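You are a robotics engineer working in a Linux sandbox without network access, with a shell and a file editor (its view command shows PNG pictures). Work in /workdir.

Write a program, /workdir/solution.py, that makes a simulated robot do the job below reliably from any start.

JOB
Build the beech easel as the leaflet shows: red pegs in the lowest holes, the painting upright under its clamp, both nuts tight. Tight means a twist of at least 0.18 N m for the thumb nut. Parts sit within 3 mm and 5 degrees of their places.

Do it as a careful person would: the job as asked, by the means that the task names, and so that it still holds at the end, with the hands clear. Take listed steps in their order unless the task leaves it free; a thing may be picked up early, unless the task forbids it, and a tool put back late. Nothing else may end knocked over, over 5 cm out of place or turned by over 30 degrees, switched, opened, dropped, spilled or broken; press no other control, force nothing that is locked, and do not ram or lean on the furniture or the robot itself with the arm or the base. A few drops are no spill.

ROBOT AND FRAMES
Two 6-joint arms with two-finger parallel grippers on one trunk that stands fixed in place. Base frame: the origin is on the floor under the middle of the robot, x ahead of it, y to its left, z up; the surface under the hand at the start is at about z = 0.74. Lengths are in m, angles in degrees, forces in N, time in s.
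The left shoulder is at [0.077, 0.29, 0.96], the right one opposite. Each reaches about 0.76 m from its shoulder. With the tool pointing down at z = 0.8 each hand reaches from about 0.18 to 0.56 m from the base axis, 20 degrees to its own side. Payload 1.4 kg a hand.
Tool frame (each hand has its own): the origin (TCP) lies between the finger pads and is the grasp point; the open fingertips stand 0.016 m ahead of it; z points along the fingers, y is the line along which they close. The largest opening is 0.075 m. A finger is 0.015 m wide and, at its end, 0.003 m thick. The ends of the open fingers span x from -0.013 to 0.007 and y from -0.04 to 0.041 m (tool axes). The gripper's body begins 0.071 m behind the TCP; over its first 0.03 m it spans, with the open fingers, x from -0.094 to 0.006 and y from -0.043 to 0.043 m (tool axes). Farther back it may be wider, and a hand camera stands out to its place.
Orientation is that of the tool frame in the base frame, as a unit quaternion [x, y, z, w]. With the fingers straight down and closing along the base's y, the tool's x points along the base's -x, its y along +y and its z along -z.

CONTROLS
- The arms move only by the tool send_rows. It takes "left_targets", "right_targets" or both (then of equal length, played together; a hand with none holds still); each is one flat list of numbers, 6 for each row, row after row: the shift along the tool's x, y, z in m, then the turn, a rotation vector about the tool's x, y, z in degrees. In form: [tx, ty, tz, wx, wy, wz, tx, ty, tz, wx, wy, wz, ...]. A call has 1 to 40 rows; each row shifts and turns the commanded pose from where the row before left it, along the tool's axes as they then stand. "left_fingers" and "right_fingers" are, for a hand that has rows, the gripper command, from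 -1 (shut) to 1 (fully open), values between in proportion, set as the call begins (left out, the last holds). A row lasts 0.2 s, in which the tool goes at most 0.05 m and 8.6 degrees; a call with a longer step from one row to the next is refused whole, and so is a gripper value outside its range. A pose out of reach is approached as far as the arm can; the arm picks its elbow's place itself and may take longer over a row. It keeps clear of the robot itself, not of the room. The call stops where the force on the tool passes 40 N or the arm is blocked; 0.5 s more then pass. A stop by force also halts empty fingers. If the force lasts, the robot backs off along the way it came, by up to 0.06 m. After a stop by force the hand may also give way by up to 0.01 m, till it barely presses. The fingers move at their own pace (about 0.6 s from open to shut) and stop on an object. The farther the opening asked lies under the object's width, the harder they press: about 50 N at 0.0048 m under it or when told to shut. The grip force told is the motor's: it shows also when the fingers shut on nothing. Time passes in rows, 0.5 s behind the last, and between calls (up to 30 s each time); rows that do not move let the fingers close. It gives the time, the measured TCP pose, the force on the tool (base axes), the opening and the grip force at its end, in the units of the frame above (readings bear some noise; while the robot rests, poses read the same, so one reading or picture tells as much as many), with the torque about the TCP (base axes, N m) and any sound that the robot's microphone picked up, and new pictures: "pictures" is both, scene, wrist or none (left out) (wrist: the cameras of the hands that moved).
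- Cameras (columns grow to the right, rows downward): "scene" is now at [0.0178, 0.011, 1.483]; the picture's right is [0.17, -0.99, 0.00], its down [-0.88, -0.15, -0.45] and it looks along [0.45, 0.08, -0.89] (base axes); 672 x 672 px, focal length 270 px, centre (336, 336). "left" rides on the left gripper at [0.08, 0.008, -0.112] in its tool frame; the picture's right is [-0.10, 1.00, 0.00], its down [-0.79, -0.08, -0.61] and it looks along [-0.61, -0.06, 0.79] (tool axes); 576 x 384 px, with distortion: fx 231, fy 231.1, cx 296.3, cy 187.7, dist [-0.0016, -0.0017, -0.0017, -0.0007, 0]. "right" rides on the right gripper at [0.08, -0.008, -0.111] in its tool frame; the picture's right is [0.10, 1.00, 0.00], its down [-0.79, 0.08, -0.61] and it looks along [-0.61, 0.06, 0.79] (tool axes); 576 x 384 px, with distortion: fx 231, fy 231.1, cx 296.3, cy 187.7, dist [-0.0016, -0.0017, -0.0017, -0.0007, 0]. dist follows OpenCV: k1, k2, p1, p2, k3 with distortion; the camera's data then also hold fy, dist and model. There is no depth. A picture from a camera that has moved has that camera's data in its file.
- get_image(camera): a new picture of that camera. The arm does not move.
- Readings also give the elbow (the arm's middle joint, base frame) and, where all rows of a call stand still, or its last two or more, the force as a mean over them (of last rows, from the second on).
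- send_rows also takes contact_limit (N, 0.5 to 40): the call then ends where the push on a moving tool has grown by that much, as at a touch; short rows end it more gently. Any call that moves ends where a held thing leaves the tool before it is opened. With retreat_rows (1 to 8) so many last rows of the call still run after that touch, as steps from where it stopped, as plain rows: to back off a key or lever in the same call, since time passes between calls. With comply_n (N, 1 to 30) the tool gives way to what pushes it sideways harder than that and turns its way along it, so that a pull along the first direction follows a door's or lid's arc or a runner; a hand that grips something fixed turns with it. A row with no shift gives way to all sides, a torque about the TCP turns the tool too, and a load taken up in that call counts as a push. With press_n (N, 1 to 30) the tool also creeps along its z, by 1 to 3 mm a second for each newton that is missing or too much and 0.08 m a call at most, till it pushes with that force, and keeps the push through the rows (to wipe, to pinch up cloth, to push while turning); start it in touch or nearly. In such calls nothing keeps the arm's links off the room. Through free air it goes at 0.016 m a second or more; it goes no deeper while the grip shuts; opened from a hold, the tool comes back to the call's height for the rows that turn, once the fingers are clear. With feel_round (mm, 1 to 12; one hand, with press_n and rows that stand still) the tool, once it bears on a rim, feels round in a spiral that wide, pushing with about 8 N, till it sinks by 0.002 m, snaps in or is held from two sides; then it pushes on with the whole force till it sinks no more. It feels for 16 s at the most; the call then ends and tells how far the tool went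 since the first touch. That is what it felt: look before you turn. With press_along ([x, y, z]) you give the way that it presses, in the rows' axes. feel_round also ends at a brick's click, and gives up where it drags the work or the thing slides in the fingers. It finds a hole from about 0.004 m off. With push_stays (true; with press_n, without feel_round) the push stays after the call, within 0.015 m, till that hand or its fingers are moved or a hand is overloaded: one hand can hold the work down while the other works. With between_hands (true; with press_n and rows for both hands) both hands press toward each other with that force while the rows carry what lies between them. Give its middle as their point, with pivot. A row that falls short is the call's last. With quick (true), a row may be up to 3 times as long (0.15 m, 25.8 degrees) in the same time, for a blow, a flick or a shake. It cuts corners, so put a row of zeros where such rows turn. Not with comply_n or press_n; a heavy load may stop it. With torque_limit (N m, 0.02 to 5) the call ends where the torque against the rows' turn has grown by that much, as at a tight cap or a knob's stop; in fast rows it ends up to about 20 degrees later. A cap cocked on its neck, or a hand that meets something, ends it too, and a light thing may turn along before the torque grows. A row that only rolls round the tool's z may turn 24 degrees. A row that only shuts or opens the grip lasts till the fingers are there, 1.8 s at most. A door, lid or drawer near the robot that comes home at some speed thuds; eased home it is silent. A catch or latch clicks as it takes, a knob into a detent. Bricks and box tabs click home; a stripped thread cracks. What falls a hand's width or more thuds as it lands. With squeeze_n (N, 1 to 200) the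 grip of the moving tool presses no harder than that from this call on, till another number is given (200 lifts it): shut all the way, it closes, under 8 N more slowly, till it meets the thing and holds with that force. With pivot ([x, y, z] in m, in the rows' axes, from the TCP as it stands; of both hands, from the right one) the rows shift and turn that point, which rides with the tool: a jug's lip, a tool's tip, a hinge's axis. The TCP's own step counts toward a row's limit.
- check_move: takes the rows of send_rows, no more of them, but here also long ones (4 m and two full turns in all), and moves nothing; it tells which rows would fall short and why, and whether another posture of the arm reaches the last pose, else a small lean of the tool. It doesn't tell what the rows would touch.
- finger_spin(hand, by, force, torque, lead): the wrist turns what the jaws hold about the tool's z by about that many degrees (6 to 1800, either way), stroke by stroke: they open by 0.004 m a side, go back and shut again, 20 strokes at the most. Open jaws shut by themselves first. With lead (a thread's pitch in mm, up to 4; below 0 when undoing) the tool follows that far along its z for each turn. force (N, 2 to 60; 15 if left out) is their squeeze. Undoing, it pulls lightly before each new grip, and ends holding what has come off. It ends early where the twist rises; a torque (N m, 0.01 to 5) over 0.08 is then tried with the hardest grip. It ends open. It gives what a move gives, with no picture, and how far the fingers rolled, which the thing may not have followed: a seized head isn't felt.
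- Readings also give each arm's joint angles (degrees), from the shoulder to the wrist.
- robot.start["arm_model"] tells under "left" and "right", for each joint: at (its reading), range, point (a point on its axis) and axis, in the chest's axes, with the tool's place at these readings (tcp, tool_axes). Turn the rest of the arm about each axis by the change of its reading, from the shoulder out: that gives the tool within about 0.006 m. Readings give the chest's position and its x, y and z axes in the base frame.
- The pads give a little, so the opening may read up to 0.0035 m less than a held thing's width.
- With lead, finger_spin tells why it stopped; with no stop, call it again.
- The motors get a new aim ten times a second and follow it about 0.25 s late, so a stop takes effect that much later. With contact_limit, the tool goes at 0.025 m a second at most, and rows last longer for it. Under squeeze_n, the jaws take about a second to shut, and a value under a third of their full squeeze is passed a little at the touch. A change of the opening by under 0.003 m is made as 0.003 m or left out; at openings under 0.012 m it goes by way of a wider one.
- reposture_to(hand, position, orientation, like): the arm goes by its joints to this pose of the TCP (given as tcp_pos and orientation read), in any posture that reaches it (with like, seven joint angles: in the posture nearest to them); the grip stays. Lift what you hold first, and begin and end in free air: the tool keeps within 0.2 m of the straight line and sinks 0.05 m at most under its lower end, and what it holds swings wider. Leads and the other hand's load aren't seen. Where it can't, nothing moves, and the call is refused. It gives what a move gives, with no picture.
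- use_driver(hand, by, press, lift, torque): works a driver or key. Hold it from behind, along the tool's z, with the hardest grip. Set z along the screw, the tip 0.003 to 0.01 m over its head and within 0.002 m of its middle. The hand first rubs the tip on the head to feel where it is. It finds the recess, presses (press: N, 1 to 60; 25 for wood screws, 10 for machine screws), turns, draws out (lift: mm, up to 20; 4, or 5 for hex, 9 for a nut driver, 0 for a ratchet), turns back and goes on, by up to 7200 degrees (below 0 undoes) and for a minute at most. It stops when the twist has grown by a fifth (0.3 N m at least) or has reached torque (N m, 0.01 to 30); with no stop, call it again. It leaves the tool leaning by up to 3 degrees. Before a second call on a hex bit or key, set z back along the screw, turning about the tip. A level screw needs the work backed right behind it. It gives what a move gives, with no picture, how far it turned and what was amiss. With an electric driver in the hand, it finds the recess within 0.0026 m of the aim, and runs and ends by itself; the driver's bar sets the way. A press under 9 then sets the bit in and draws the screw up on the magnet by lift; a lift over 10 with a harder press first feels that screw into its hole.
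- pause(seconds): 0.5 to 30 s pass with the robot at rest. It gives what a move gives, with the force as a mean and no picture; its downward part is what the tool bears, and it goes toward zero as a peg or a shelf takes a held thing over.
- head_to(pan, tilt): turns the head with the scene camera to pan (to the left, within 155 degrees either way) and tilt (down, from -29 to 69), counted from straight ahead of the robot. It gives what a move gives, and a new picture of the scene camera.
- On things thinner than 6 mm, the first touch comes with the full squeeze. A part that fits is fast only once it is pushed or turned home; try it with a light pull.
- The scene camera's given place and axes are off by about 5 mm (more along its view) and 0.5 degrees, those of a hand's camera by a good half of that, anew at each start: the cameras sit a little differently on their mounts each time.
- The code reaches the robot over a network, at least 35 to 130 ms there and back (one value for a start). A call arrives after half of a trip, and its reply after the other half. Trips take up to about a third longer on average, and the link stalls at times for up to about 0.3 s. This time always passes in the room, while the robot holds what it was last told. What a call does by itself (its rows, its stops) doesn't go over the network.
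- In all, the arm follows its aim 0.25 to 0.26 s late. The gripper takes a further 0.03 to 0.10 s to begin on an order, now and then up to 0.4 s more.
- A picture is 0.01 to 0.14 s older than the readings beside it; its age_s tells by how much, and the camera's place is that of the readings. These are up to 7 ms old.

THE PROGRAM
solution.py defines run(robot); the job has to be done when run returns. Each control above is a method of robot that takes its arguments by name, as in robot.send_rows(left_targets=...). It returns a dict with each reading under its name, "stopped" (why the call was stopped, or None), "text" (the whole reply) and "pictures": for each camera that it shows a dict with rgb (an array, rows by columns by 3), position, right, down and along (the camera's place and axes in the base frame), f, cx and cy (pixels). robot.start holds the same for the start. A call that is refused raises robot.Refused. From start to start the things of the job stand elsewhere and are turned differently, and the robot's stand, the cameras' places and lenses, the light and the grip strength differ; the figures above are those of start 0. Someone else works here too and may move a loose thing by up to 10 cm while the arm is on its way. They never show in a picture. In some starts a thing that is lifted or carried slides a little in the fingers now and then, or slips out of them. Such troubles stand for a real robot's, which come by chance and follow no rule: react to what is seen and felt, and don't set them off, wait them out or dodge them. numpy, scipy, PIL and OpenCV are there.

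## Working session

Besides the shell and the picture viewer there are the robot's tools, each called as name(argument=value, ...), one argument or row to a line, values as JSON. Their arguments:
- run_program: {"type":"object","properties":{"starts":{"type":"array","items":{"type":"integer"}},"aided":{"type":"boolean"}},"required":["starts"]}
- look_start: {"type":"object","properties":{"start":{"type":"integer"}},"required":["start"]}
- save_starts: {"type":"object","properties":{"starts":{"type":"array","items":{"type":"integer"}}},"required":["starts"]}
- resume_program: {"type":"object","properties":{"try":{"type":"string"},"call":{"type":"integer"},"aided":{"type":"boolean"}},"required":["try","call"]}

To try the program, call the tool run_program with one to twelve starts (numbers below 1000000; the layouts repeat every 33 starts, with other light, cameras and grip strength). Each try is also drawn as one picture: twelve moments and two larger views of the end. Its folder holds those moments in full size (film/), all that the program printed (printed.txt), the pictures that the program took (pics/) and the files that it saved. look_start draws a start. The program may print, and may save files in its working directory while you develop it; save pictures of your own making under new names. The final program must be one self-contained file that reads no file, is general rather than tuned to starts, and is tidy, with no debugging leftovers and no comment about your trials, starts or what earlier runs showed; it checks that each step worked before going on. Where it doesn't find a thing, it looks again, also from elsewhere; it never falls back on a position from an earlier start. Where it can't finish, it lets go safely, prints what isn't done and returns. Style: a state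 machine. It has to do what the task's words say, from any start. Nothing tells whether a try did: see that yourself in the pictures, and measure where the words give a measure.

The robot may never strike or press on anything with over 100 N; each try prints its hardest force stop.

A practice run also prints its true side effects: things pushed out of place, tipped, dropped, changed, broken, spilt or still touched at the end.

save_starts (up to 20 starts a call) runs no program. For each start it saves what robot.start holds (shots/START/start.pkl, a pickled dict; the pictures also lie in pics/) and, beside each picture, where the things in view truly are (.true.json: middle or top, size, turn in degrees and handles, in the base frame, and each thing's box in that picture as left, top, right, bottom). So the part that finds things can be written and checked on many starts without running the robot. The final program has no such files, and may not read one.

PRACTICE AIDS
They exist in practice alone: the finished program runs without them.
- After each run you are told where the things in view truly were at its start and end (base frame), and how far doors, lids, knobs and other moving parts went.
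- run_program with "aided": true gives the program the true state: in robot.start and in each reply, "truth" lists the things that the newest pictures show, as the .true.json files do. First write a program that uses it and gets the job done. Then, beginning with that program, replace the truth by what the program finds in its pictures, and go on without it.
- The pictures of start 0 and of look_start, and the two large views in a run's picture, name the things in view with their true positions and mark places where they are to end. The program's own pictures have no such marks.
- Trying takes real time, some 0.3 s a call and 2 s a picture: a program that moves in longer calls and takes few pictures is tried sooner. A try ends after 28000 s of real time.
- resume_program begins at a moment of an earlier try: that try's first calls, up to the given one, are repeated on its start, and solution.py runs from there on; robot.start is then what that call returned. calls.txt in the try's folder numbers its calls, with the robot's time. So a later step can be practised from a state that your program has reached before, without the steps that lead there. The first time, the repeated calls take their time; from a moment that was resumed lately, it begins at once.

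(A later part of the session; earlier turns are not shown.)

```bash
cd /workdir/dev; cat arms.py planner.py
```

```text
# ---------------------------------------------------------------- moving the arms
# Moves are planned in true joint angles. The aim that is sent leads each joint by what its friction holds it back.

def eased(count):
    share = np.arange(1, count + 1) / count
    return share - 0.8 * np.sin(2 * math.pi * share) / (2 * math.pi)


def within(axes, shift_mm, turn_degrees):
    """A tolerance along and about the axes of a pose."""
    return np.kron(np.eye(2), axes[:3, :3].T) / spread(shift_mm, turn_degrees)[:, None]


class Arms:
    ROW = np.array([0.046, 8.0])
    SAG = np.array([0.0, -0.13, -0.17, 0.0, 0.0, 0.0])
    SCATTER = np.array([0.11, 0.28, 0.24, 0.11, 0.08, 0.08])
    LEAST_STEP = np.array([0.18, 0.5, 0.4, 0.13, 0.11, 0.11])
    STIFFNESS = np.array([50.0, 60.0, 80.0, 20.0, 10.0, 10.0])

    def __init__(self, robot, world):
        self.robot, self.world = robot, world
        self.aim = {hand: world.tools[hand].readings for hand in HANDS}
        self.learned = {hand: np.zeros((2, 6)) for hand in HANDS}

    def call(self, control, **arguments):
        try:
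            reply = getattr(self.robot, control)(**arguments)
        except self.robot.Refused as refusal:
            raise Trouble(f'{control} was refused: {refusal}') from refusal
        self.world.read(reply)
        return reply

    def readings(self, hand):
        return self.world.tools[hand].readings

    def send(self, hand, aims, opening=None, pictures='none', **options):
        """Plays aims (in the readings' angles) as rows and gives the last reply."""
        poses = [fk(hand, self.aim[hand])]
        for aim in np.clip(aims, LIMITS[:, 0] + 0.7, LIMITS[:, 1] - 0.7):
            for count in itertools.count(1):
                P = fk(hand, np.linspace(self.aim[hand], aim, count + 1))
                if (np.transpose(gap(P[:-1], P[1:])) <= self.ROW).all():
                    break
            poses += list(P[1:])
            self.aim[hand] = aim
        rows = twist(np.array(poses[:-1]), np.array(poses[1:])) * np.repeat([1, math.degrees(1)], 3)
        if opening is not None:
            options[hand + '_fingers'] = float(np.clip(2 * opening / FULL_OPENING - 1, -1, 1))
        for first in range(0, len(rows), 40):
            options[hand + '_targets'] = np.round(rows[first:first + 40], 9).ravel().tolist()
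            reply = self.call('send_rows', pictures=pictures if first + 40 >= len(rows) else 'none', **options)
            if reply['stopped'] or 'out of reach' in reply['text']:
                self.aim[hand] = self.readings(hand)
                raise Trouble(f'the {hand} arm stopped: {reply["stopped"] or "out of reach"}')
        return reply

    @staticmethod
    def friction(q):
        return np.array([0.5, 1.15 + 0.96 * math.sin(math.radians(q[1])), 1.05, 1.22, 1.14, 0.82])

    def lead(self, hand, way):
        """The aims that take the joints through true angles; where they end, and which way each moved last."""
        way = np.asarray(way) - self.world.tools[hand].offset()
        if not np.isfinite(way).all():
            raise Trouble(f'the {hand} arm cannot reach there')
        place, sense, aims = self.readings(hand), np.zeros(6, int), []
        self.learned[hand] *= math.exp(-norm(way[-1] - place) / 80)
        for q in way:
            moves = np.abs(q - place) > 0.1
            sense, place = np.where(moves, np.sign(q - place).astype(int), sense), np.where(moves, q, place)
            aims.append(place + self.SAG + sense * (self.friction(q) + self.learned[hand][sense.clip(0), range(6)]))
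        return aims, place, sense

    def follow(self, hand, way, rest=2, learn=True, **options):
        """Goes through true joint angles, one set a row, and rests there."""
        start, learned, (aims, place, sense) = self.readings(hand), self.learned[hand], self.lead(hand, way)
        reply = self.send(hand, aims + [aims[-1]] * rest + [place + self.SAG], **options)
        if learn:
            short = sense * (place - self.readings(hand))
            learned[sense.clip(0), range(6)] += np.where(np.abs(self.readings(hand) - start) > 0.15, 0.6, 0.4) * short
            np.clip(learned, -0.5 * self.friction(place), 0.8 * self.friction(place), out=learned)
        return reply

    def levers(self, hand, point):
        """What one degree of each joint does at a point that rides with the tool, as twists (6x6)."""
        J = joint_twists(hand, self.world.tools[hand].angles())
        J[:3] += np.cross(J[3:].T, point).T
        return J * math.radians(1)

    def nudge(self, hand, pose, tolerance, point):
        """The small move of a few joints that best brings the tool to a pose, or None if there is no gain.

        The tolerance is a matrix that turns an error (a twist about the point, in the base's axes) into a cost.
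        """
        tool = self.world.tools[hand]
        J = tolerance @ self.levers(hand, point)
        wanted = tolerance @ twist(SAME, inv(at(point)) @ pose @ inv(tool.pose()) @ at(point))
        options = [(wanted @ wanted - 1.0, None)]
        for count in range(1, 7):
            for joints in map(list, itertools.combinations(range(6), count)):
                change = np.zeros(6)
                change[joints] = np.linalg.lstsq(J[:, joints], wanted, rcond=None)[0]
                change = np.sign(change) * np.maximum(np.abs(change), self.LEAST_STEP)
                cost = np.square(J @ change - wanted).sum() + np.square(J * self.SCATTER)[:, joints].sum()
                options.append((cost, change))
        return min(options, key=lambda option: option[0])[1]

    def settle(self, hand, pose, tolerance, point=None, tries=4, **options):
        """Nudges the tool toward a pose until it is near enough, or so many times."""
        tool = self.world.tools[hand]
        for _ in range(tries):
            if gap(tool.pose(), pose)[1] > 3.5:
                self.glide(hand, pose, stride=0.003, swing=1.2, learn=False, **options)
                continue
            change = self.nudge(hand, pose, tolerance, pose[:3, 3] if point is None else point)
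            if change is None:
                break
            count = math.ceil(np.abs(change).max() / 0.8)
            self.follow(hand, tool.angles() + np.outer(steps(0, count, 1)[1:] / count, change), rest=3, **options)

    def dip(self, hand, point, depth, **options):
        """Lowers a point that rides with the tool by turning the shoulder alone."""
        change = np.eye(6)[1] * -depth / self.levers(hand, point)[2, 1]
        way = self.world.tools[hand].angles() + np.outer(steps(0, 1, 0.2)[1:], change)
        return self.follow(hand, way, rest=3, learn=False, **options)

    def glide(self, hand, *poses, stride=0.02, swing=6.0, **options):
        """Goes straight through true tool poses."""
        ends = (self.world.tools[hand].pose(),) + poses
        return self.follow(hand, ik(hand, np.vstack([line(A, B, stride, swing) for A, B in zip(ends, ends[1:])])), **options)

    def beyond(self, hand, q, force, point=None):
        """By how much the joints have to aim beyond their places to push with a force at a point or the TCP."""
        point = fk(hand, q)[:3, 3] if point is None else point
        return np.degrees(np.r_[force, np.cross(point, force)] @ joint_twists(hand, q) / self.STIFFNESS)

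    def lean(self, hand, pose, point, force, **options):
        """Goes straight to a pose and on by as much as it takes to push with a force at a point."""
        tool = self.world.tools[hand]
        way = ik(hand, line(tool.pose(), pose, min(max(gap(tool.pose(), pose)[0] / 4, 0.001), 0.005), 1.0))
        return self.follow(hand, way + self.beyond(hand, tool.angles(), force, point) * eased(len(way))[:, None], learn=False, **options)

    def wipe(self, hand, way, point, press, along, beyond_goal):
        """Goes a way while bearing on a rim, then pushes along it ever harder until the point is at its goal.

        If the point has not dropped by then, the shoulder sinks while the other joints keep pushing.
        """
        q, down = way[-1], -np.sign(self.levers(hand, point)[2, 1])
        bearing = self.beyond(hand, q, -press * UP, point)
        self.send(hand, self.lead(hand, way)[0] + bearing * np.minimum(np.arange(len(way)) / 4, 1)[:, None])
        for _ in range(9):
            if beyond_goal() @ along > -0.5 * MM:
                break
            self.send(hand, [self.aim[hand] + self.beyond(hand, q, 0.8 * along, point)])
        if beyond_goal()[2] > -2.5 * MM:
            sunk = self.readings(hand) + self.SAG + bearing + down * (self.friction(q) + 0.2)
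            self.send(hand, np.linspace(self.aim[hand], np.where(np.arange(6) == 1, sunk, self.aim[hand]), 4)[1:])

    def travel(self, hand, space, goal, **options):
        """Goes round the obstacles to true joint angles."""
        tool = self.world.tools[hand]
        path = space.path(tool.angles(), goal, tool.offset()) if np.isfinite(goal).all() else None
        if path is None:
            raise Trouble(f'no free way for the {hand} arm')
        way = []
        for a, b in zip(path, path[1:]):
            P = fk(hand, np.linspace(a, b, 11))
            length = np.sum(gap(P[:-1], P[1:]), axis=1) / self.ROW
            way += list(a + (b - a) * eased(int(1.8 * length.max()) + 2)[:, None])
        return self.follow(hand, way, **options)

    def relax(self, hand, **options):
        """Stops pushing: the aim comes back to where the joints are."""
        return self.send(hand, np.linspace(self.aim[hand], self.readings(hand) + self.SAG, 4)[1:], **options)

    def grip(self, hand, opening, **options):
        return self.send(hand, [self.aim[hand]] * 2, opening, **options)

    def rebase(self, hand):
        """Makes the aim exactly known again, unless the arms are too close together for that."""
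        aim = self.readings(hand) + self.SAG
        T = fk(hand, aim)
        with contextlib.suppress(Trouble):
            self.call('reposture_to', hand=hand, position=T[:3, 3].tolist(),
                      orientation=Rotation.from_matrix(T[:3, :3]).as_quat().tolist(), like=np.insert(aim, 2, 0).tolist())
            self.aim[hand] = aim

# ---------------------------------------------------------------- what to move next, and how

@dataclass
class Move:
    """One part taken by one hand and put in a seat (target in the easel's frame) or on the table.

    The closing fingers turn the part by `swing`. A part that is out of reach is raked nearer instead;
    one that lies on the wrong side is let go tilted, so that it tips over.
    """
    cost: float
    part: Part
    hand: str
    grasp: Grasps
    slack: tuple
    swing: np.ndarray
    target: np.ndarray
    seat: int = None
    raked: bool = False
    tipped: bool = False
    origin: np.ndarray = None
    watched: bool = False
    braced: bool = False
    misses: int = 0
    retakes: int = 0
    strokes: int = 0
    turned: float = 0.0
    loaded: int = 0
    tight: bool = False
    tried: list = field(default_factory=list)
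    shunned: list = field(default_factory=list)


def cheapest(moves):
    return min(filter(None, moves), key=lambda move: move.cost, default=None)


def parked(hand):
    side = SIDE[hand]
    return ik(hand, at(SHOULDER[hand] * [1, 1, 0]) @ rz(70 * side) @ shift(0.24, 0, 1.0) @ DOWN)


def lookouts(hand):
    """Joint angles from which a hand's camera sees a good piece of the table."""
    poses = [at(SHOULDER[hand] * [1, 1, 0]) @ rz(azimuth * SIDE[hand]) @ shift(radius, 0, 0.92) @ ry(pitch) @ DOWN
             for radius, pitch in ((0.27, 8), (0.42, -5)) for azimuth in (-45, -15, 15, 40)]
    return ik(hand, np.array(poses + [poses[2] @ rz(90 * SIDE[hand])]))


def risk(cost):
    """One step that is very hard weighs more than several that are somewhat hard."""
    return cost + 0.05 * np.square(cost)


def best_few(cost, count, within=3.0):
    """Some of the cheap options, the cheapest first."""
    order = np.argsort(cost)[:(cost < cost.min(initial=1e6) + within).sum()]
    return order[np.unique((np.linspace(0, 1, count) ** 2 * (len(order) - 1)).astype(int))] if len(order) else order


class Planner:
    FOOTPRINT = np.array([[[-100, 100], [-14, 14], [0, 60]], [[-85, 85], [-123, 30], [0, 60]],
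                          [[-26, 26], [-169, -123], [0, 60]]]) * MM
    SLACKS = np.array([0.028, 0.016, 0.009])
    ELBOW_ROOM = 0.03
    LIFT = 0.035
    DETOUR, DEAD_END = 1.5, 30.0

    def __init__(self, world):
        self.world, self.site, self.failed = world, None, []

    def easel(self):
        return self.site if self.world.sill.seat is None else self.world.sill.pose()

    def offset(self, hand):
        return self.world.tools[hand].offset()

    def loose(self, kind=None):
        return [part for part in self.world.parts if part.loose() and kind in (None, part.kind)]

    def open_seats(self, kind):
        taken = [part.seat for part in self.world.parts if part.kind is kind]
        return [seat for seat in range(len(kind.seats)) if seat not in taken]

    def obstacles(self, without=()):
        obstacles = Obstacles()
        obstacles.boxes += self.world.furniture.boxes
        for part in self.world.parts:
            if part.found and part not in without and not isinstance(part.parent, Tool):
                obstacles.add_part(part.kind, part.pose(), part)
        return obstacles

    def obstacles_then(self, kind, without=()):
        """The obstacles as they will be when it is the turn of a kind of part."""
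        earlier = ORDER[:ORDER.index(kind)]
        obstacles = self.obstacles([part for part in self.loose() if part.kind in earlier] + list(without))
        for other in earlier:
            for seat in self.open_seats(other):
                obstacles.add_part(other, self.easel() @ other.seats[seat])
        return obstacles

    def room(self, hand, poses, width, obstacles, slacks=SLACKS):
        """The cost of the room that arm and hand have along some ways (n, k, 4, 4), and the best opening."""
        q, other = ik(hand, poses), whole_arm(OTHER[hand], parked(OTHER[hand]))
        cost = np.full((len(slacks), len(poses)), np.inf)
        for k, w in itertools.product(range(len(slacks)), np.unique(width)):
            which = (width == w) & (cost.min(0) > 0.3 * k)
            if which.any():
                space = Space(hand, min(w + slacks[k], FULL_OPENING), obstacles, other=other)
                room = space.clearance(q[which].reshape(-1, 6), 2.0).reshape(which.sum(), -1).min(1)
                cost[k, which] = room_cost(room) + 0.3 * k
        return cost.min(0), slacks[cost.argmin(0)]

    def ways(self, T, grasps):
        """The tool's poses on the way to a part on the table, at it, and lifted."""
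        grip = T @ grasps.poses
        return np.stack([grip @ shift(z=-grasps.overlap - 0.012), grip, shift(z=self.LIFT) @ grip], -3)

    def swings(self, part, grasps):
        """The turns (in its frame) that a part may make as it is gripped, with their costs: none first, then some."""
< truncated lines 309-500 >
...self.DETOUR:
            cleared = self.clear(balls, parts)
            move = cleared or (move if move and move.cost < self.DEAD_END else cheapest(map(self.unblock, parts)) or move)
        return move

    def intrudes(self, part):
        """Whether a loose part lies where the easel is to stand, or so near that it could not be taken later."""
        balls = carried(part.pose()[None], part_balls(part.kind))
        if part is self.world.sill or not self.open_seats(KINDS['upright']):
            return False
        if Obstacles().add(self.easel(), self.FOOTPRINT).clearance(balls)[0] < self.ELBOW_ROOM - 0.01:
            return True
        if Obstacles().add(self.easel(), self.FOOTPRINT + [-0.06, 0.06]).clearance(balls)[0] >= FAR:
            return False
        now, later = self.obstacles([p for p in self.loose() if p is not part]), self.obstacles_then(part.kind, [p for p in self.loose() if p is not part])
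        return (all(self.picks(part, hand, later)[0].min() > 4 for hand in HANDS)
                and any(self.picks(part, hand, now)[0].min() < 2.5 for hand in HANDS))

    def ideal(self, part):
        """The least cost of fitting a part if no loose part were in the way, and the room that this takes."""
        kind, up, best = part.kind, upward_axis(part.pose()), (np.inf, None)
        for hand, seat in itertools.product(HANDS, self.open_seats(kind)):
            fittings, cost = self.fits(kind, up, seat, hand, self.obstacles(self.loose()), 25)
            if cost.min(initial=np.inf) < best[0]:
                best = cost.min(), self.swept(hand, self.easel() @ fittings.poses[cost.argmin()])
        return best

    @staticmethod
    def swept(hand, poses):
        return carried(poses, hand_balls(hand, 0.05)).reshape(-1, 4)

    def clear(self, balls, kept):
        """A move that takes some loose part out of the room that the hand needs."""
        blockers = [] if balls is None else self.obstacles(kept).touched(balls[None], 0.008)
        return cheapest(self.aside(part, balls) for part in blockers if part in self.loose())

    def unblock(self, part):
        """A move that makes a part easier to take: a neighbour is put aside, or it is raked nearer."""
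        T, fixed = part.pose(), self.obstacles([other for other in self.loose() if other is not part])
        grasps, moves = grasps_of(part.kind.name, upward_axis(T)), []
        for hand in HANDS:
            cost, _, swings = self.picks(part, hand, fixed)
            blocked = (self.picks(part, hand, self.obstacles())[0] + grasps.cost).min() > (cost + grasps.cost).min() + 1.5
            for k in best_few(cost + grasps.cost, 3) if blocked and not any(moves) else ():
                moves.append(self.clear(self.swept(hand, self.ways(T @ swings[k], grasps[k])), [part]))
        return cheapest(moves) or self.rake(part)

    def direct(self, part):
        """The cheapest move of a part straight into a seat, or None."""
        kind, up, moves = part.kind, upward_axis(part.pose()), []
        for hand in HANDS:
            pick, slack, swings = self.picks(part, hand, self.obstacles())
            for seat in self.open_seats(kind) if np.isfinite(pick).any() else ():
                fittings, cost = self.fits(kind, up, seat, hand, self.obstacles([part]))
                total = cost + pick[fittings.grasp]
                if np.isfinite(total).any():
                    k = total.argmin()
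                    g = fittings.grasp[k]
                    moves.append(Move(total[k], part, hand, grasps_of(kind.name, up)[g], (slack[g], fittings.slack[k]), swings[g],
                                      kind.seats[seat] @ kind.spins[fittings.spin[k]], seat))
        return cheapest(moves)

    def free_places(self, part, up, avoid=None):
        """Poses on the table where a part could be laid with an axis up, and how crowded each is."""
        kind = part.kind
        x, y, yaw = [a.ravel() for a in np.meshgrid(np.arange(0.22, 0.58, 0.025), np.arange(-0.58, 0.59, 0.025),
                                                    np.arange(0, 360, 90.0 if kind.round and abs(up[2]) == 1 else 20.0))]
        places = shift(x, y) @ rz(yaw) @ resting(kind, up)
        places = places[self.world.table_room(apply(places, corners(np.c_[kind.shape.lo, kind.shape.hi].ravel()))).min(1) > 0.015]
        balls = carried(places, part_balls(kind, 0.025))
        room = self.obstacles([part]).clearance(balls)
        if part is not self.world.sill:
            room = np.minimum(room, Obstacles().add(self.easel(), self.FOOTPRINT).clearance(balls) - self.ELBOW_ROOM + 0.012)
        keep = room > 0.016
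        if avoid is not None:
            low = avoid[avoid[:, 2] < TABLE_Z + kind.shape.hi[2] + 0.04]
            low = np.vstack([low[::len(low) // 150 + 1], avoid[:1]])
            keep[keep] = Obstacles().add_part(kind, SAME).clearance(carried(inv(places[keep]), low)) > 0.02
        return places[keep], np.square(np.maximum(0.038 - room[keep], 0) / 0.016)

    def put_down(self, move):
        """A free place on the table for a held part, away from those that did not work, or None."""
        part, hand = move.part, move.hand
        places, crowding = self.free_places(part, upward_axis(move.origin))
        ways = self.ways(places, move.grasp)
        cost = reach_cost(hand, ways, self.offset(hand)) + crowding + 5 * norm(places[:, :3, 3] - move.origin[:3, 3])
        cost += sum(5.0 * (norm(places[:, :3, 3] - T[:3, 3]) < 0.06) for T in move.shunned)
        some = np.argsort(cost)[:min(150, np.isfinite(cost).sum())]
        if len(some):
            cost = cost[some] + self.room(hand, ways[some], np.full(len(some), move.grasp.width), self.obstacles(), self.SLACKS[1:2])[0]
            return places[some[cost.argmin()]] if np.isfinite(cost).any() else None

    def onward(self, part, places, obstacles):
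        """For places on the table and each hand: some ways to take the part from there to a seat, costed by reach."""
        kind, up = part.kind, upward_axis(part.pose())
        grasps, options = grasps_of(kind.name, up), []
        spins = kind.spins[::3] if kind.round else SAME[None]
        for hand in HANDS:
            by_grasp = np.full(len(grasps.cost), np.inf)
            for seat in self.open_seats(kind):
                fittings, cost = self.fits(kind, up, seat, hand, obstacles, 80)
                np.minimum.at(by_grasp, fittings.grasp, cost)
            some = best_few(by_grasp, 12)
            if len(some):
                ways = self.ways((places[:, None] @ spins)[:, :, None], grasps[some]).reshape(len(places), -1, 3, 4, 4)
                cost = reach_cost(hand, ways, self.offset(hand)) + np.tile(by_grasp[some], len(spins))
                options.append((hand, ways, np.tile(grasps.width[some], len(spins)), cost))
        return options

    def aside(self, part, avoid=None):
        """A move to a free place on the table, costed together with the best move from there into a seat."""
        kind, T = part.kind, part.pose()
        if part.moves >= 5:
            return None
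        grasps, (places, crowding) = grasps_of(kind.name, upward_axis(T)), self.free_places(part, upward_axis(T), avoid)
        others, later, lay = self.obstacles([part]), self.obstacles_then(kind, [part]), []
        for hand in HANDS:
            pick, slack, swings = self.picks(part, hand, self.obstacles())
            some = best_few(pick + grasps.cost, 14)
            if len(some) and len(places):
                cost = reach_cost(hand, self.ways(places[:, None], grasps[some]), self.offset(hand)) + pick[some] + grasps.cost[some]
                lay.append((hand, grasps[some], slack[some], swings[some], 0.3 * cost))
        there = np.min([cost.min(1) for *_, cost in lay] + [np.full(len(places), np.inf)], 0)
        keep = np.nonzero(np.isfinite(there))[0]
        if not len(keep):
            return None
        places, there = places[keep], there[keep]
        toll = self.DETOUR * (1 + part.moves) + crowding[keep] + norm(places[:, :3, 3] - T[:3, 3])
        onward = self.onward(part, places, later)
        halfway = self.DEAD_END + 30 * norm(places[:, :2, 3] - [0.38, self.easel()[1, 3] / 2])
        hope = toll + there + np.min([cost.min(1) for *_, cost in onward] + [halfway], 0)
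        best = None
        for n, i in enumerate(np.argsort(hope)[:300]):
            if best and (best.cost < hope[i] + 0.5 or n > 40 and best.cost < self.DEAD_END):
                break
            then = halfway[i]
            for hand, ways, width, cost in onward:
                which = np.isfinite(cost[i])
                if which.any():
                    then = min(then, (cost[i, which] + self.room(hand, ways[i, which], width[which], later)[0]).min())
            for hand, chosen, slack, swings, cost in lay:
                which = np.nonzero(np.isfinite(cost[keep[i]]))[0]
                if len(which) and toll[i] + there[i] + then < (best.cost if best else np.inf):
                    room, release = self.room(hand, self.ways(places[i], chosen[which]), chosen.width[which], others, self.SLACKS[1:])
                    total = toll[i] + cost[keep[i], which] + room + then
                    k, g = total.argmin(), which[total.argmin()]
                    if np.isfinite(total[k]):
                        best = cheapest([best, Move(total[k], part, hand, chosen[g], (slack[g], release[k]), swings[g], places[i])])
        return best

    def tip(self, part):
        """A move that gives an overturned part a quarter turn toward its usual way up, or None."""
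        kind, T, moves = part.kind, part.pose(), []
        up, usual = np.array(upward_axis(T)), np.array(upward_axis(kind.rest))
        grasps, others = grasps_of(kind.name, tuple(up)), self.obstacles([part])
        goals = [usual] if up @ usual == 0 else [np.array(way) for way in ways_up(kind) if up @ way == 0]
        picks = {hand: self.picks(part, hand, self.obstacles()) for hand in HANDS}
        for goal, tilt in itertools.product(goals, (0, 10, 20) if kind.round else (0, 28)):
            places, crowding = self.free_places(part, unit(goal + up * math.tan(math.radians(tilt))))
            toll = crowding + norm(places[:, :3, 3] - T[:3, 3]) + 4 * norm(places[:, :2, 3] - [0.38, T[1, 3] / 2])
            for (hand, (pick, slack, swings)), height in itertools.product(picks.items(), (0.002, 0.007, 0.012, 0.018)):
                some = np.nonzero(np.isfinite(pick))[0]
                if len(some) and len(places) and part.moves < 8:
                    room = hand_room(hand, shift(z=height) @ places[0] @ grasps.poses[some], grasps.width[some], Obstacles())[0]
                    first = room_cost(room) + pick[some] + 0.3 * grasps.cost[some] + height / 0.004 + tilt / 30
                    some, first = some[best_few(first, 10)], first[best_few(first, 10)]
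                    ways = self.ways(shift(z=height) @ places[:, None], grasps[some])
                    cost = reach_cost(hand, ways, self.offset(hand)) + first + toll[:, None]
                    i, k = np.unravel_index(np.argsort(cost, None)[:min(40, np.isfinite(cost).sum())], cost.shape)
                    if len(i):
                        cost = cost[i, k] + self.room(hand, ways[i, k], grasps.width[some[k]], others, self.SLACKS[2:])[0]
                        place, g = shift(z=height) @ places[i[cost.argmin()]], some[k[cost.argmin()]]
                        move = Move(cost.min(), part, hand, grasps[g], (slack[g], self.SLACKS[2]), swings[g], place, tipped=True)
                        moves += [move] * int(cost.min() < np.inf)
        return cheapest(moves)

    def poke(self, part):
        """A move that pushes a seated part home with the shut fingers, or None."""
        seat, moves = part.kind.seats[part.seat], []
        for hand in HANDS:
            poses, cost = self.pokes(part.kind, part.seat, hand, self.obstacles([part]))
            grasp = Grasps(inv(seat) @ poses[cost.argmin()], 0.0, 0.008, 0.0)
            moves += [Move(cost.min(), part, hand, grasp, (0, 0), SAME, seat, part.seat)] * int(cost.min() < np.inf)
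        return cheapest(moves)

    def brace(self, hand, x, busy):
        """The tool's pose (easel's frame) in which the shut fingers press the sill down near some x, or None."""
        tools = fingertips(-UP, np.r_[0:360:20.0], (35, 45, 55, 65, 80), np.r_[0:360:30.0])[0]
        along = np.repeat([-85, -28, 0, 28, 85], len(tools)) * MM
        poses = shift(along, 0.002, 0.028) @ np.tile(tools, (5, 1, 1))
        ways = self.easel() @ shift(z=np.array([0.03, 0.01])) @ poses[:, None]
        cost = reach_cost(hand, ways, self.offset(hand)) + np.square((along - x) / 0.05)
        some = np.nonzero(np.isfinite(cost))[0]
        if len(some):
            room = Space(hand, 0.0, self.obstacles(), other=busy).clearance(ik(hand, ways[some]).reshape(-1, 6), 2.0)
            cost[some] += room_cost(room.reshape(-1, 2).min(1) - 0.003) + body_cost(hand, ways[some, 1])
        return poses[cost.argmin()] if cost.min() < np.inf else None

    def rake(self, part):
        """A move that lays the shut fingers over a lying part and draws it nearer, or None."""
        T, shape, moves = part.pose(), part.kind.shape, []
        flat = at(part.middle() * [1, 1, 0]) @ rz(heading(T[:3, int(abs(T[2, 0]) > 0.7)]))
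        others, balls = self.obstacles([part]), part_balls(part.kind, 0.02)
        pitch, roll = [a.ravel() for a in np.meshgrid((20, 30, 38, 45, 50), (0, -60, 60, -90, 90))]
        for hand, axes, pull in itertools.product(HANDS, flat @ rz(np.arange(0, 360, 90)), (0.05, 0.09)):
            away, back = flat[:2, 3] - SHOULDER[hand][:2], at(-pull * axes[:3, 0])
            far, half, top = apply(inv(axes) @ T, corners(np.c_[shape.lo, shape.hi].ravel())).max(0)
            gain = norm(away) - norm(away + back[:2, 3])
            if gain < 0.4 * pull or top > TABLE_Z + 0.04 or part.moves >= 5:
                continue
            blocked = others.clearance(carried(line(T, back @ T, 0.01), balls)).min() < 0.003
            for reach, toll in ((far + 0.014, 0), (far + 0.006, 1), (0.0, 3))[:3 if far > 0.02 else 2]:
                tip = at(apply(axes, (reach, 0, top + 0.004))) @ rz(heading(away))
                tools = tip @ ry(-pitch) @ DOWN @ rz(roll) @ shift(z=-0.016)
                ways = np.stack([tools @ shift(z=-0.02), shift(z=-0.008) @ tools, back @ tools], 1)
                cost = 0.3 * reach_cost(hand, ways, self.offset(hand)) + pitch / 25 + toll + 5 * blocked - 40 * gain + 0.05 / half
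                which = np.nonzero(np.isfinite(cost))[0]
                if len(which):
                    cost = cost[which] + self.room(hand, ways[which], np.zeros(len(which)), others, np.zeros(1))[0]
                    grasp = Grasps(inv(T) @ tools[which[cost.argmin()]], 0.0, 0.008, 0.0)
                    moves += [Move(cost.min(), part, hand, grasp, (0, 0), SAME, back @ T, raked=True)] * int(cost.min() < np.inf)
        return cheapest(moves)
```

```bash
cd /workdir/dev; cat space.py world.py
```

```text
# ---------------------------------------------------------------- room to move
# The robot and what it carries are balls (x, y, z, radius); obstacles are boxes.

FAR = 0.05
ROBOT_BOXES = [(-80, 165, -410, 410, 820, 890), (-50, 50, -50, 50, 890, 1600)]


def steps(a, b, stride):
    return np.linspace(a, b, max(2, math.ceil(abs(b - a) / stride) + 1))


def finger_balls():
    balls = []
    for z in np.r_[16, 11, 6, 0:-67:-7.3]:
        back, outside = [np.interp(-z, -FINGER_Z, side) for side in (FINGER_BACK, FINGER_OUTSIDE)]
        radius = float(np.clip(-z / 15, 0, 2))
        balls += [(x, y, z, radius) for x in steps(back, FINGER_FRONT, 9) for y in (0, outside)]
        balls += [(x, outside / 2, z, radius) for x in (back, FINGER_FRONT) if outside > 10]
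    return np.array(balls) * MM


def palm_balls(hand, stride):
    balls = [(x, y, -74, 13) for x in steps(-83, -5, stride) for y in steps(-32, 32, stride)]
    balls += [(-80, 0, -94, 20), (86, 8 * SIDE[hand], -119, 20)] + [(-44, 0, z, 33) for z in (-100, -122, -144, -166)]
    return np.array(balls + [(x, 8 * SIDE[hand], -125, 8) for x in steps(-15, 70, 0.75 * stride)]) * MM


FINGER_BALLS = finger_balls()
PALM_BALLS = {hand: palm_balls(hand, 12) for hand in HANDS}
HULL_BALLS = {hand: palm_balls(hand, 120) for hand in HANDS}
LINK_BALLS = {0: np.array([(0, 0, z, 0.042) for z in steps(0.1, 0.22, 0.04)] + [(0, 0, 0.264, 0.06)]),
              1: np.array([(-0.06, 0, z, 0.04) for z in steps(0.02, 0.245, 0.035)]),
              2: np.array([(-0.06, 0, 0.074, 0.042), (-0.05, 0, 0.03, 0.036)])}


def hand_balls(hand, opening):
    finger = FINGER_BALLS + [0, opening / 2, 0, 0]
    return np.vstack([finger, finger * [1, -1, 1, 1], PALM_BALLS[hand]])


def part_balls(kind, stride=0.009):
    """Points along the edges of a part's bulk."""
    points = []
    for box in kind.bulk:
        for k in range(3):
            points += list(itertools.product(*[steps(*box[i], stride) if i == k else box[i] for i in range(3)]))
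    return np.pad(np.array(points), ((0, 0), (0, 1)))


def carried(T, balls):
    centres = apply(T, balls[:, :3])
    return np.concatenate([centres, np.broadcast_to(balls[:, 3:], centres.shape[:-1] + (1,))], -1)


def arm_balls(frames):
    return np.concatenate([carried(frames[k], balls) for k, balls in LINK_BALLS.items()], -2)


def whole_arm(hand, q):
    frames = link_frames(hand, q)
    return np.vstack([carried(frames[-1], hand_balls(hand, FULL_OPENING)[::5]), arm_balls(frames)])


class Obstacles:
    """Boxes, each with its owner."""

    def __init__(self):
        self.boxes = []

    def add(self, T, bulk, owner=None, round=False):
        for box in bulk:
            centre, half = T @ at(box.mean(1)), (box[:, 1] - box[:, 0]) / 2
            reach = np.abs(centre[:3, :3]) @ half + FAR
            self.boxes.append((inv(centre), half, round, centre[:3, 3] - reach, centre[:3, 3] + reach, owner))
        return self

    def add_part(self, kind, T, owner=None):
        return self.add(T, kind.bulk, owner, kind.round)

    def distances(self, balls):
        """For a stack of sets of balls, the distance of each set from each box, up to FAR."""
        result = np.full((len(balls), len(self.boxes)), FAR)
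        columns = np.ascontiguousarray(np.moveaxis(balls, -1, 0), np.float32)
        low, high = (columns[:3] - columns[3]).min(2).T, (columns[:3] + columns[3]).max(2).T
        for k, (into, half, round, box_low, box_high, _) in enumerate(self.boxes):
            near = np.nonzero(((low < box_high) & (high > box_low)).all(1))[0]
            if len(near):
                some = columns[:, near].reshape(4, -1)
                p = np.abs(np.float32(into[:3, :3]) @ some[:3] + np.float32(into[:3, 3:]))
                if round:
                    p[0], p[1] = np.hypot(p[0], p[1]), 0
                p -= np.float32(half[:, None])
                inside = np.minimum(np.maximum(np.maximum(p[0], p[1]), p[2]), 0)
                outside = np.sqrt(np.square(np.maximum(p, 0)).sum(0))
                result[near, k] = np.minimum((inside + outside - some[3]).reshape(len(near), -1).min(1), FAR)
        return result

    def clearance(self, balls):
        return self.distances(balls).min(1, initial=FAR)

    def touched(self, balls, margin):
        near = self.distances(balls).min(0) < margin
        return list(dict.fromkeys(box[-1] for box, hit in zip(self.boxes, near) if hit))


ROBOT = Obstacles().add(SAME, np.array(ROBOT_BOXES).reshape(-1, 3, 2) * MM + np.array([-0.008, 0.008]))


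def over_table(balls, table_z=TABLE_Z):
    return (balls[..., 2] - balls[..., 3]).min(-1) - table_z


class Space:
    """How much room one arm has, with a given grip and load, among obstacles and beside the other arm."""

    def __init__(self, hand, opening, obstacles, load=None, other=None):
        self.hand, self.obstacles, self.other = hand, obstacles, other
        self.balls = hand_balls(hand, opening)
        if load is not None:
            self.balls = np.vstack([self.balls, load])

    def bodies(self, q):
        frames = link_frames(self.hand, q)
        return carried(frames[-1], self.balls), arm_balls(frames)

    def clearance(self, q, table_weight=1.0):
        if len(q) > 200:
            return np.concatenate([self.clearance(q[i:i + 200], table_weight) for i in range(0, len(q), 200)])
        hand, arm = self.bodies(q)
        room = [over_table(hand) * table_weight] + [o.clearance(balls) for o in (self.obstacles, ROBOT) for balls in (hand, arm)]
        coarse = np.concatenate([hand[:, ::4], hand[:, 2 * len(FINGER_BALLS):][:, :len(PALM_BALLS[self.hand])], arm], 1)
        room.append(self.apart(coarse[:, :-arm.shape[1]], np.array([[*SHOULDER[self.hand], 0.09]])))
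        if self.other is not None:
            room.append(self.apart(coarse, self.other) - 0.015)
        return np.min(room, 0)

    @staticmethod
    def apart(balls, others):
        square = (np.square(balls[..., :3]).sum(-1)[..., None] + np.square(others[:, :3]).sum(-1)
                  - 2 * balls[..., :3] @ others[:, :3].T)
        return (np.sqrt(np.maximum(square, 0)) - balls[..., 3:] - others[:, 3]).min((1, 2))

    def path(self, start, goal, offset):
        """Joint waypoints from start to goal that keep well clear, or None."""
        ends = np.array([start, goal])
        room_at_ends = np.minimum(self.clearance(ends), 0.03) - 0.002
        weight = np.array([1.3, 1.3, 1.0, 0.7, 0.6, 0.4])
        low, high = np.maximum(ends.min(0) - 45, LIMITS[:, 0] + offset + [0, 0, 8, 3, 14, 3]), \
            np.minimum(ends.max(0) + 45, LIMITS[:, 1] + offset - [0, 0, 3, 3, 14, 3])
        random = np.random.default_rng(0)

        def free_share(a, b, wanted):
            share = np.linspace(0, 1, int(norm((b - a) * weight) / 2.0) + 2)[1:]
            q = a + (b - a) * share[:, None]
            needed = (room_at_ends + 0.0012 * np.maximum(norm((q[:, None] - ends) * weight) - 3, 0)).min(1)
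            blocked = np.nonzero(self.clearance(q) < np.minimum(needed, wanted))[0]
            return 1.0 if not len(blocked) else 0.0 if blocked[0] < 2 else share[blocked[0] - 2]

        def extend(tree, target, wanted):
            nearest = min(tree, key=lambda way: norm((way[-1] - target) * weight))
            share = free_share(nearest[-1], target, wanted)
            if share > 0:
                tree.append(nearest + [nearest[-1] + (target - nearest[-1]) * share])
            return share

        def shorten(way, wanted):
            for _ in range(30 if len(way) > 2 else 0):
                i, j = sorted(random.integers(0, len(way) - 1, 2))
                a, b = [way[k] + (way[k + 1] - way[k]) * random.uniform() for k in (i, j)]
                if i < j and free_share(a, b, wanted) == 1:
                    way = way[:i + 1] + [a, b] + way[j + 1:]
            kept = [0]
            while kept[-1] < len(way) - 1:
                kept.append(next((j for j in range(len(way) - 1, kept[-1] + 1, -1)
                                  if free_share(way[kept[-1]], way[j], wanted) == 1), kept[-1] + 1))
            return [way[k] for k in kept]

        for wanted, tries in ((0.028, 150), (0.014, 400)):
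            trees = [[start]], [[goal]]
            if free_share(start, goal, wanted) == 1:
                return [start, goal]
            for n in range(tries):
                one, two = trees[n % 2], trees[1 - n % 2]
                target = random.uniform(low, high)
                if n % 4 < 2:
                    target = np.clip(one[random.integers(len(one))][-1] + random.normal(0, 12, 6), low, high)
                if extend(one, target, wanted) > 0 and extend(two, one[-1][-1], wanted) == 1:
                    return shorten(trees[0][-1] + trees[1][-1][-2::-1], wanted)
        return None


# ---------------------------------------------------------------- the world as believed

CELL = 0.0025
MAP = np.stack(np.broadcast_arrays(np.arange(0.1, 1.0, CELL)[:, None], np.arange(-0.8, 0.8, CELL), TABLE_Z), -1)


def read_pose(reply, hand):
    return at(reply[hand + '_tcp_pos'], Rotation.from_quat(reply[hand + '_orientation']).as_matrix())


def read_angles(reply, hand):
    """The six joint readings, with their rounding evened out by the read pose."""
    q = np.array(reply[hand + '_joint angles'])[[0, 1, 3, 4, 5, 6]]
    T, J = fk(hand, q), joint_twists(hand, q)
    J = np.vstack([T[:3, :3].T @ (J[:3] + np.cross(J[3:].T, T[:3, 3]).T), T[:3, :3].T @ J[3:]])
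    weight = np.repeat([3.5, 0.9], 3)
    wanted = np.r_[twist(T, read_pose(reply, hand)) * weight, np.zeros(6)]
    return q + np.degrees(np.linalg.lstsq(np.vstack([J * weight[:, None], np.eye(6)]), wanted, rcond=None)[0])


class Part(Frame):
    """One part: loose on the table, in a hand or built in, once it has been found.

    It is `upset` if it may have tumbled, `shy` if only a hand's camera made it out, `sure` once its fit has been checked.
    """

    def __init__(self, belief, kind):
        super().__init__(belief)
        self.kind, self.seat, self.moves = kind, None, 0
        self.found = self.upset = self.shy = self.sure = False

    def lay(self, T, doubt):
        self.found, self.seat, self.sure = True, None, False
        self.fix(None, T, doubt, apply(T, self.kind.shape.middle))

    def middle(self):
        return apply(self.pose(), self.kind.shape.middle)

    def play(self):
        """How far the part may be shifted unnoticed: in the fingers, on the table or in its seat."""
        if isinstance(self.parent, Tool):
            return spread((3, self.kind.give, 3), (self.kind.give, 5, self.kind.give))
        if self.parent:
            return 1.5 * self.kind.play if self.sure else spread(1.5, 2)
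        return on_table(5, 0 if self.kind.round else 3)

    def loose(self):
        return self.found and self.seat is None and self.parent is None

    def overturned(self):
        return (self.kind.spins[:, :3, :3] @ upward_axis(self.pose()) @ upward_axis(self.kind.rest)).max() < 0.9

    def lose(self):
        """Notes that the part has got away, and may have tumbled."""
        self.lay(self.pose(), on_table(20, 20))
        self.found, self.upset = False, True


class World:
    def __init__(self, start):
        self.belief = Belief()
        self.tools = {hand: Tool(self.belief, hand, read_angles(start, hand)) for hand in HANDS}
        self.opening = {hand: start[hand + '_opening'] for hand in HANDS}
        self.cameras = {'scene': Frame(self.belief)}
        for hand in HANDS:
            mount = inv(read_pose(start, hand)) @ Picture(start['pictures'][hand]).read_pose
            self.cameras[hand] = Frame(self.belief).fix(self.tools[hand], mount, spread(2.2, 0.3))
        self.parts = [Part(self.belief, kind) for kind in KINDS.values() for _ in kind.seats]
        self.sill = self.parts[0]
        self.furniture, self.support = Obstacles(), {}
        self.table = np.minimum(0.15 - np.abs(MAP[..., 0] - 0.48), 0.45 - np.abs(MAP[..., 1]))

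    def table_room(self, points):
        """How far points lie within the edges of the table's free top."""
        cells = np.clip(np.rint((points - MAP[0, 0])[..., :2] / CELL), 0, np.subtract(self.table.shape, 1)).astype(int)
        return self.table[cells[..., 0], cells[..., 1]]

    def read(self, reply):
        for hand in HANDS:
            self.tools[hand].moved(read_angles(reply, hand))
            self.opening[hand] = reply[hand + '_opening']

    def aim_head(self, picture):
        self.cameras['scene'].fix(None, picture.read_pose, spread(5, 0.5))

    def jolt(self, drift):
        """Notes that the easel has been dragged by about so much, and that its joints may have given."""
        drift = drift * [1, 1, 0]
        self.sill.nominal, self.sill.pivot = at(drift) @ self.sill.nominal, self.sill.pivot + drift
        self.sill.stir(on_table(2, 1.2))
        for part in self.parts[1:]:
            if part.seat is not None:
                self.belief.fade(part.slots, 0.7, 0.7 * part.kind.play)

    def swivel(self, point, degrees):
        """Notes that the easel may have turned by about so much round an upright axis through a point."""
        turn = np.zeros(len(self.belief.mean))
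        turn[self.sill.slots] = np.r_[np.cross(UP, self.sill.pose()[:3, 3] - point), UP] * math.radians(degrees)
        self.belief.covariance = self.belief.covariance + np.outer(turn, turn)
        self.jolt(np.zeros(3))

    def free(self, part):
        """Whether a part lies by itself, so that someone may have moved it."""
        return part.loose() or part is self.sill and part.parent is None and all(p.seat is None for p in self.parts[1:])

    def held(self, hand):
        return next((part for part in self.parts if part.found and part.parent is self.tools[hand]), None)

    def scenery(self):
        things = [(TABLE, shift(z=TABLE_Z), None)]
        things += [(part.kind.shape, part.pose(), part) for part in self.parts if part.found]
        for hand, tool in self.tools.items():
            T, pad = tool.pose(), shift(y=self.opening[hand] / 2)
            things += [(FINGER, T @ pad, tool), (FINGER, T @ MIRROR @ pad, tool), (PALM, T, None)]
        return things

    def fit(self, picture, camera, chosen, loosened=()):
        """Fits the chosen frames, allowing that some (frame, times its play) have been shifted."""
        covariance = self.belief.covariance
        for frame, scale in loosened:
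            frame.stir(scale * frame.play())
        fit = Fit(picture, self.cameras[camera], self.scenery, chosen)
        self.belief.covariance = covariance
        return fit

    def look(self, picture, camera):
        """Learns from a picture; gives, for each part in view, the share of its edges that were found."""
        chosen = [part for part in self.parts if part.found]
        fit, loosened = self.fit(picture, camera, chosen), []
        if camera in HANDS and fit.total() < 0.65 * sum(fit.seen.values()):
            other = self.fit(picture, camera, chosen, [(self.tools[camera], 1)])
            if other.total() > 1.2 * fit.total() + 3:
                fit, loosened = other, [(self.tools[camera], 1)]
        eye = self.cameras[camera].pose()[:3, 3]
        edge_on = [part for part in chosen if part.kind.name == 'painting' and part.parent and abs(apply(inv(part.pose()), eye)[1]) < 0.03]
        for part, scale in itertools.product([part for part in chosen if part not in edge_on], (1, 3.5)):
            watched = scale == 1 and (part.parent and part.seat is None or part is self.sill)
            if fit.seen[part] > 8 and fit.support[part] < (0.93 if watched else 0.5 if scale == 1 or not (part.loose() or part.sure) else 0):
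                other = self.fit(picture, camera, chosen, loosened + [(part, scale)])
                gain = other.total() - fit.total() - 0.5 * max(other.surprise() - fit.surprise(), 0)
                if gain > 2 + 0.04 * scale * fit.seen[part] and other.support[part] > 0.4:
                    fit, loosened = other, loosened + [(part, scale)]
        support = {part: fit.support[part] for part in chosen if fit.seen[part] > 8}
        shown = self.held(OTHER[camera]) if camera in HANDS else None
        share = fit.support[shown] if fit.seen.get(shown, 0) > 3 else 1
        if min(support.values(), default=1) < 0.25:
            fit = self.fit(picture, camera, [part for part in chosen if support.get(part, 1) >= 0.25], loosened)
        fit.accept()
        if share < 0.35:
            fit = self.fit(picture, camera, [shown], [(shown, 1)])
            if fit.support[shown] > share + 0.22:
                fit.accept()
        self.support = support
        return support
```

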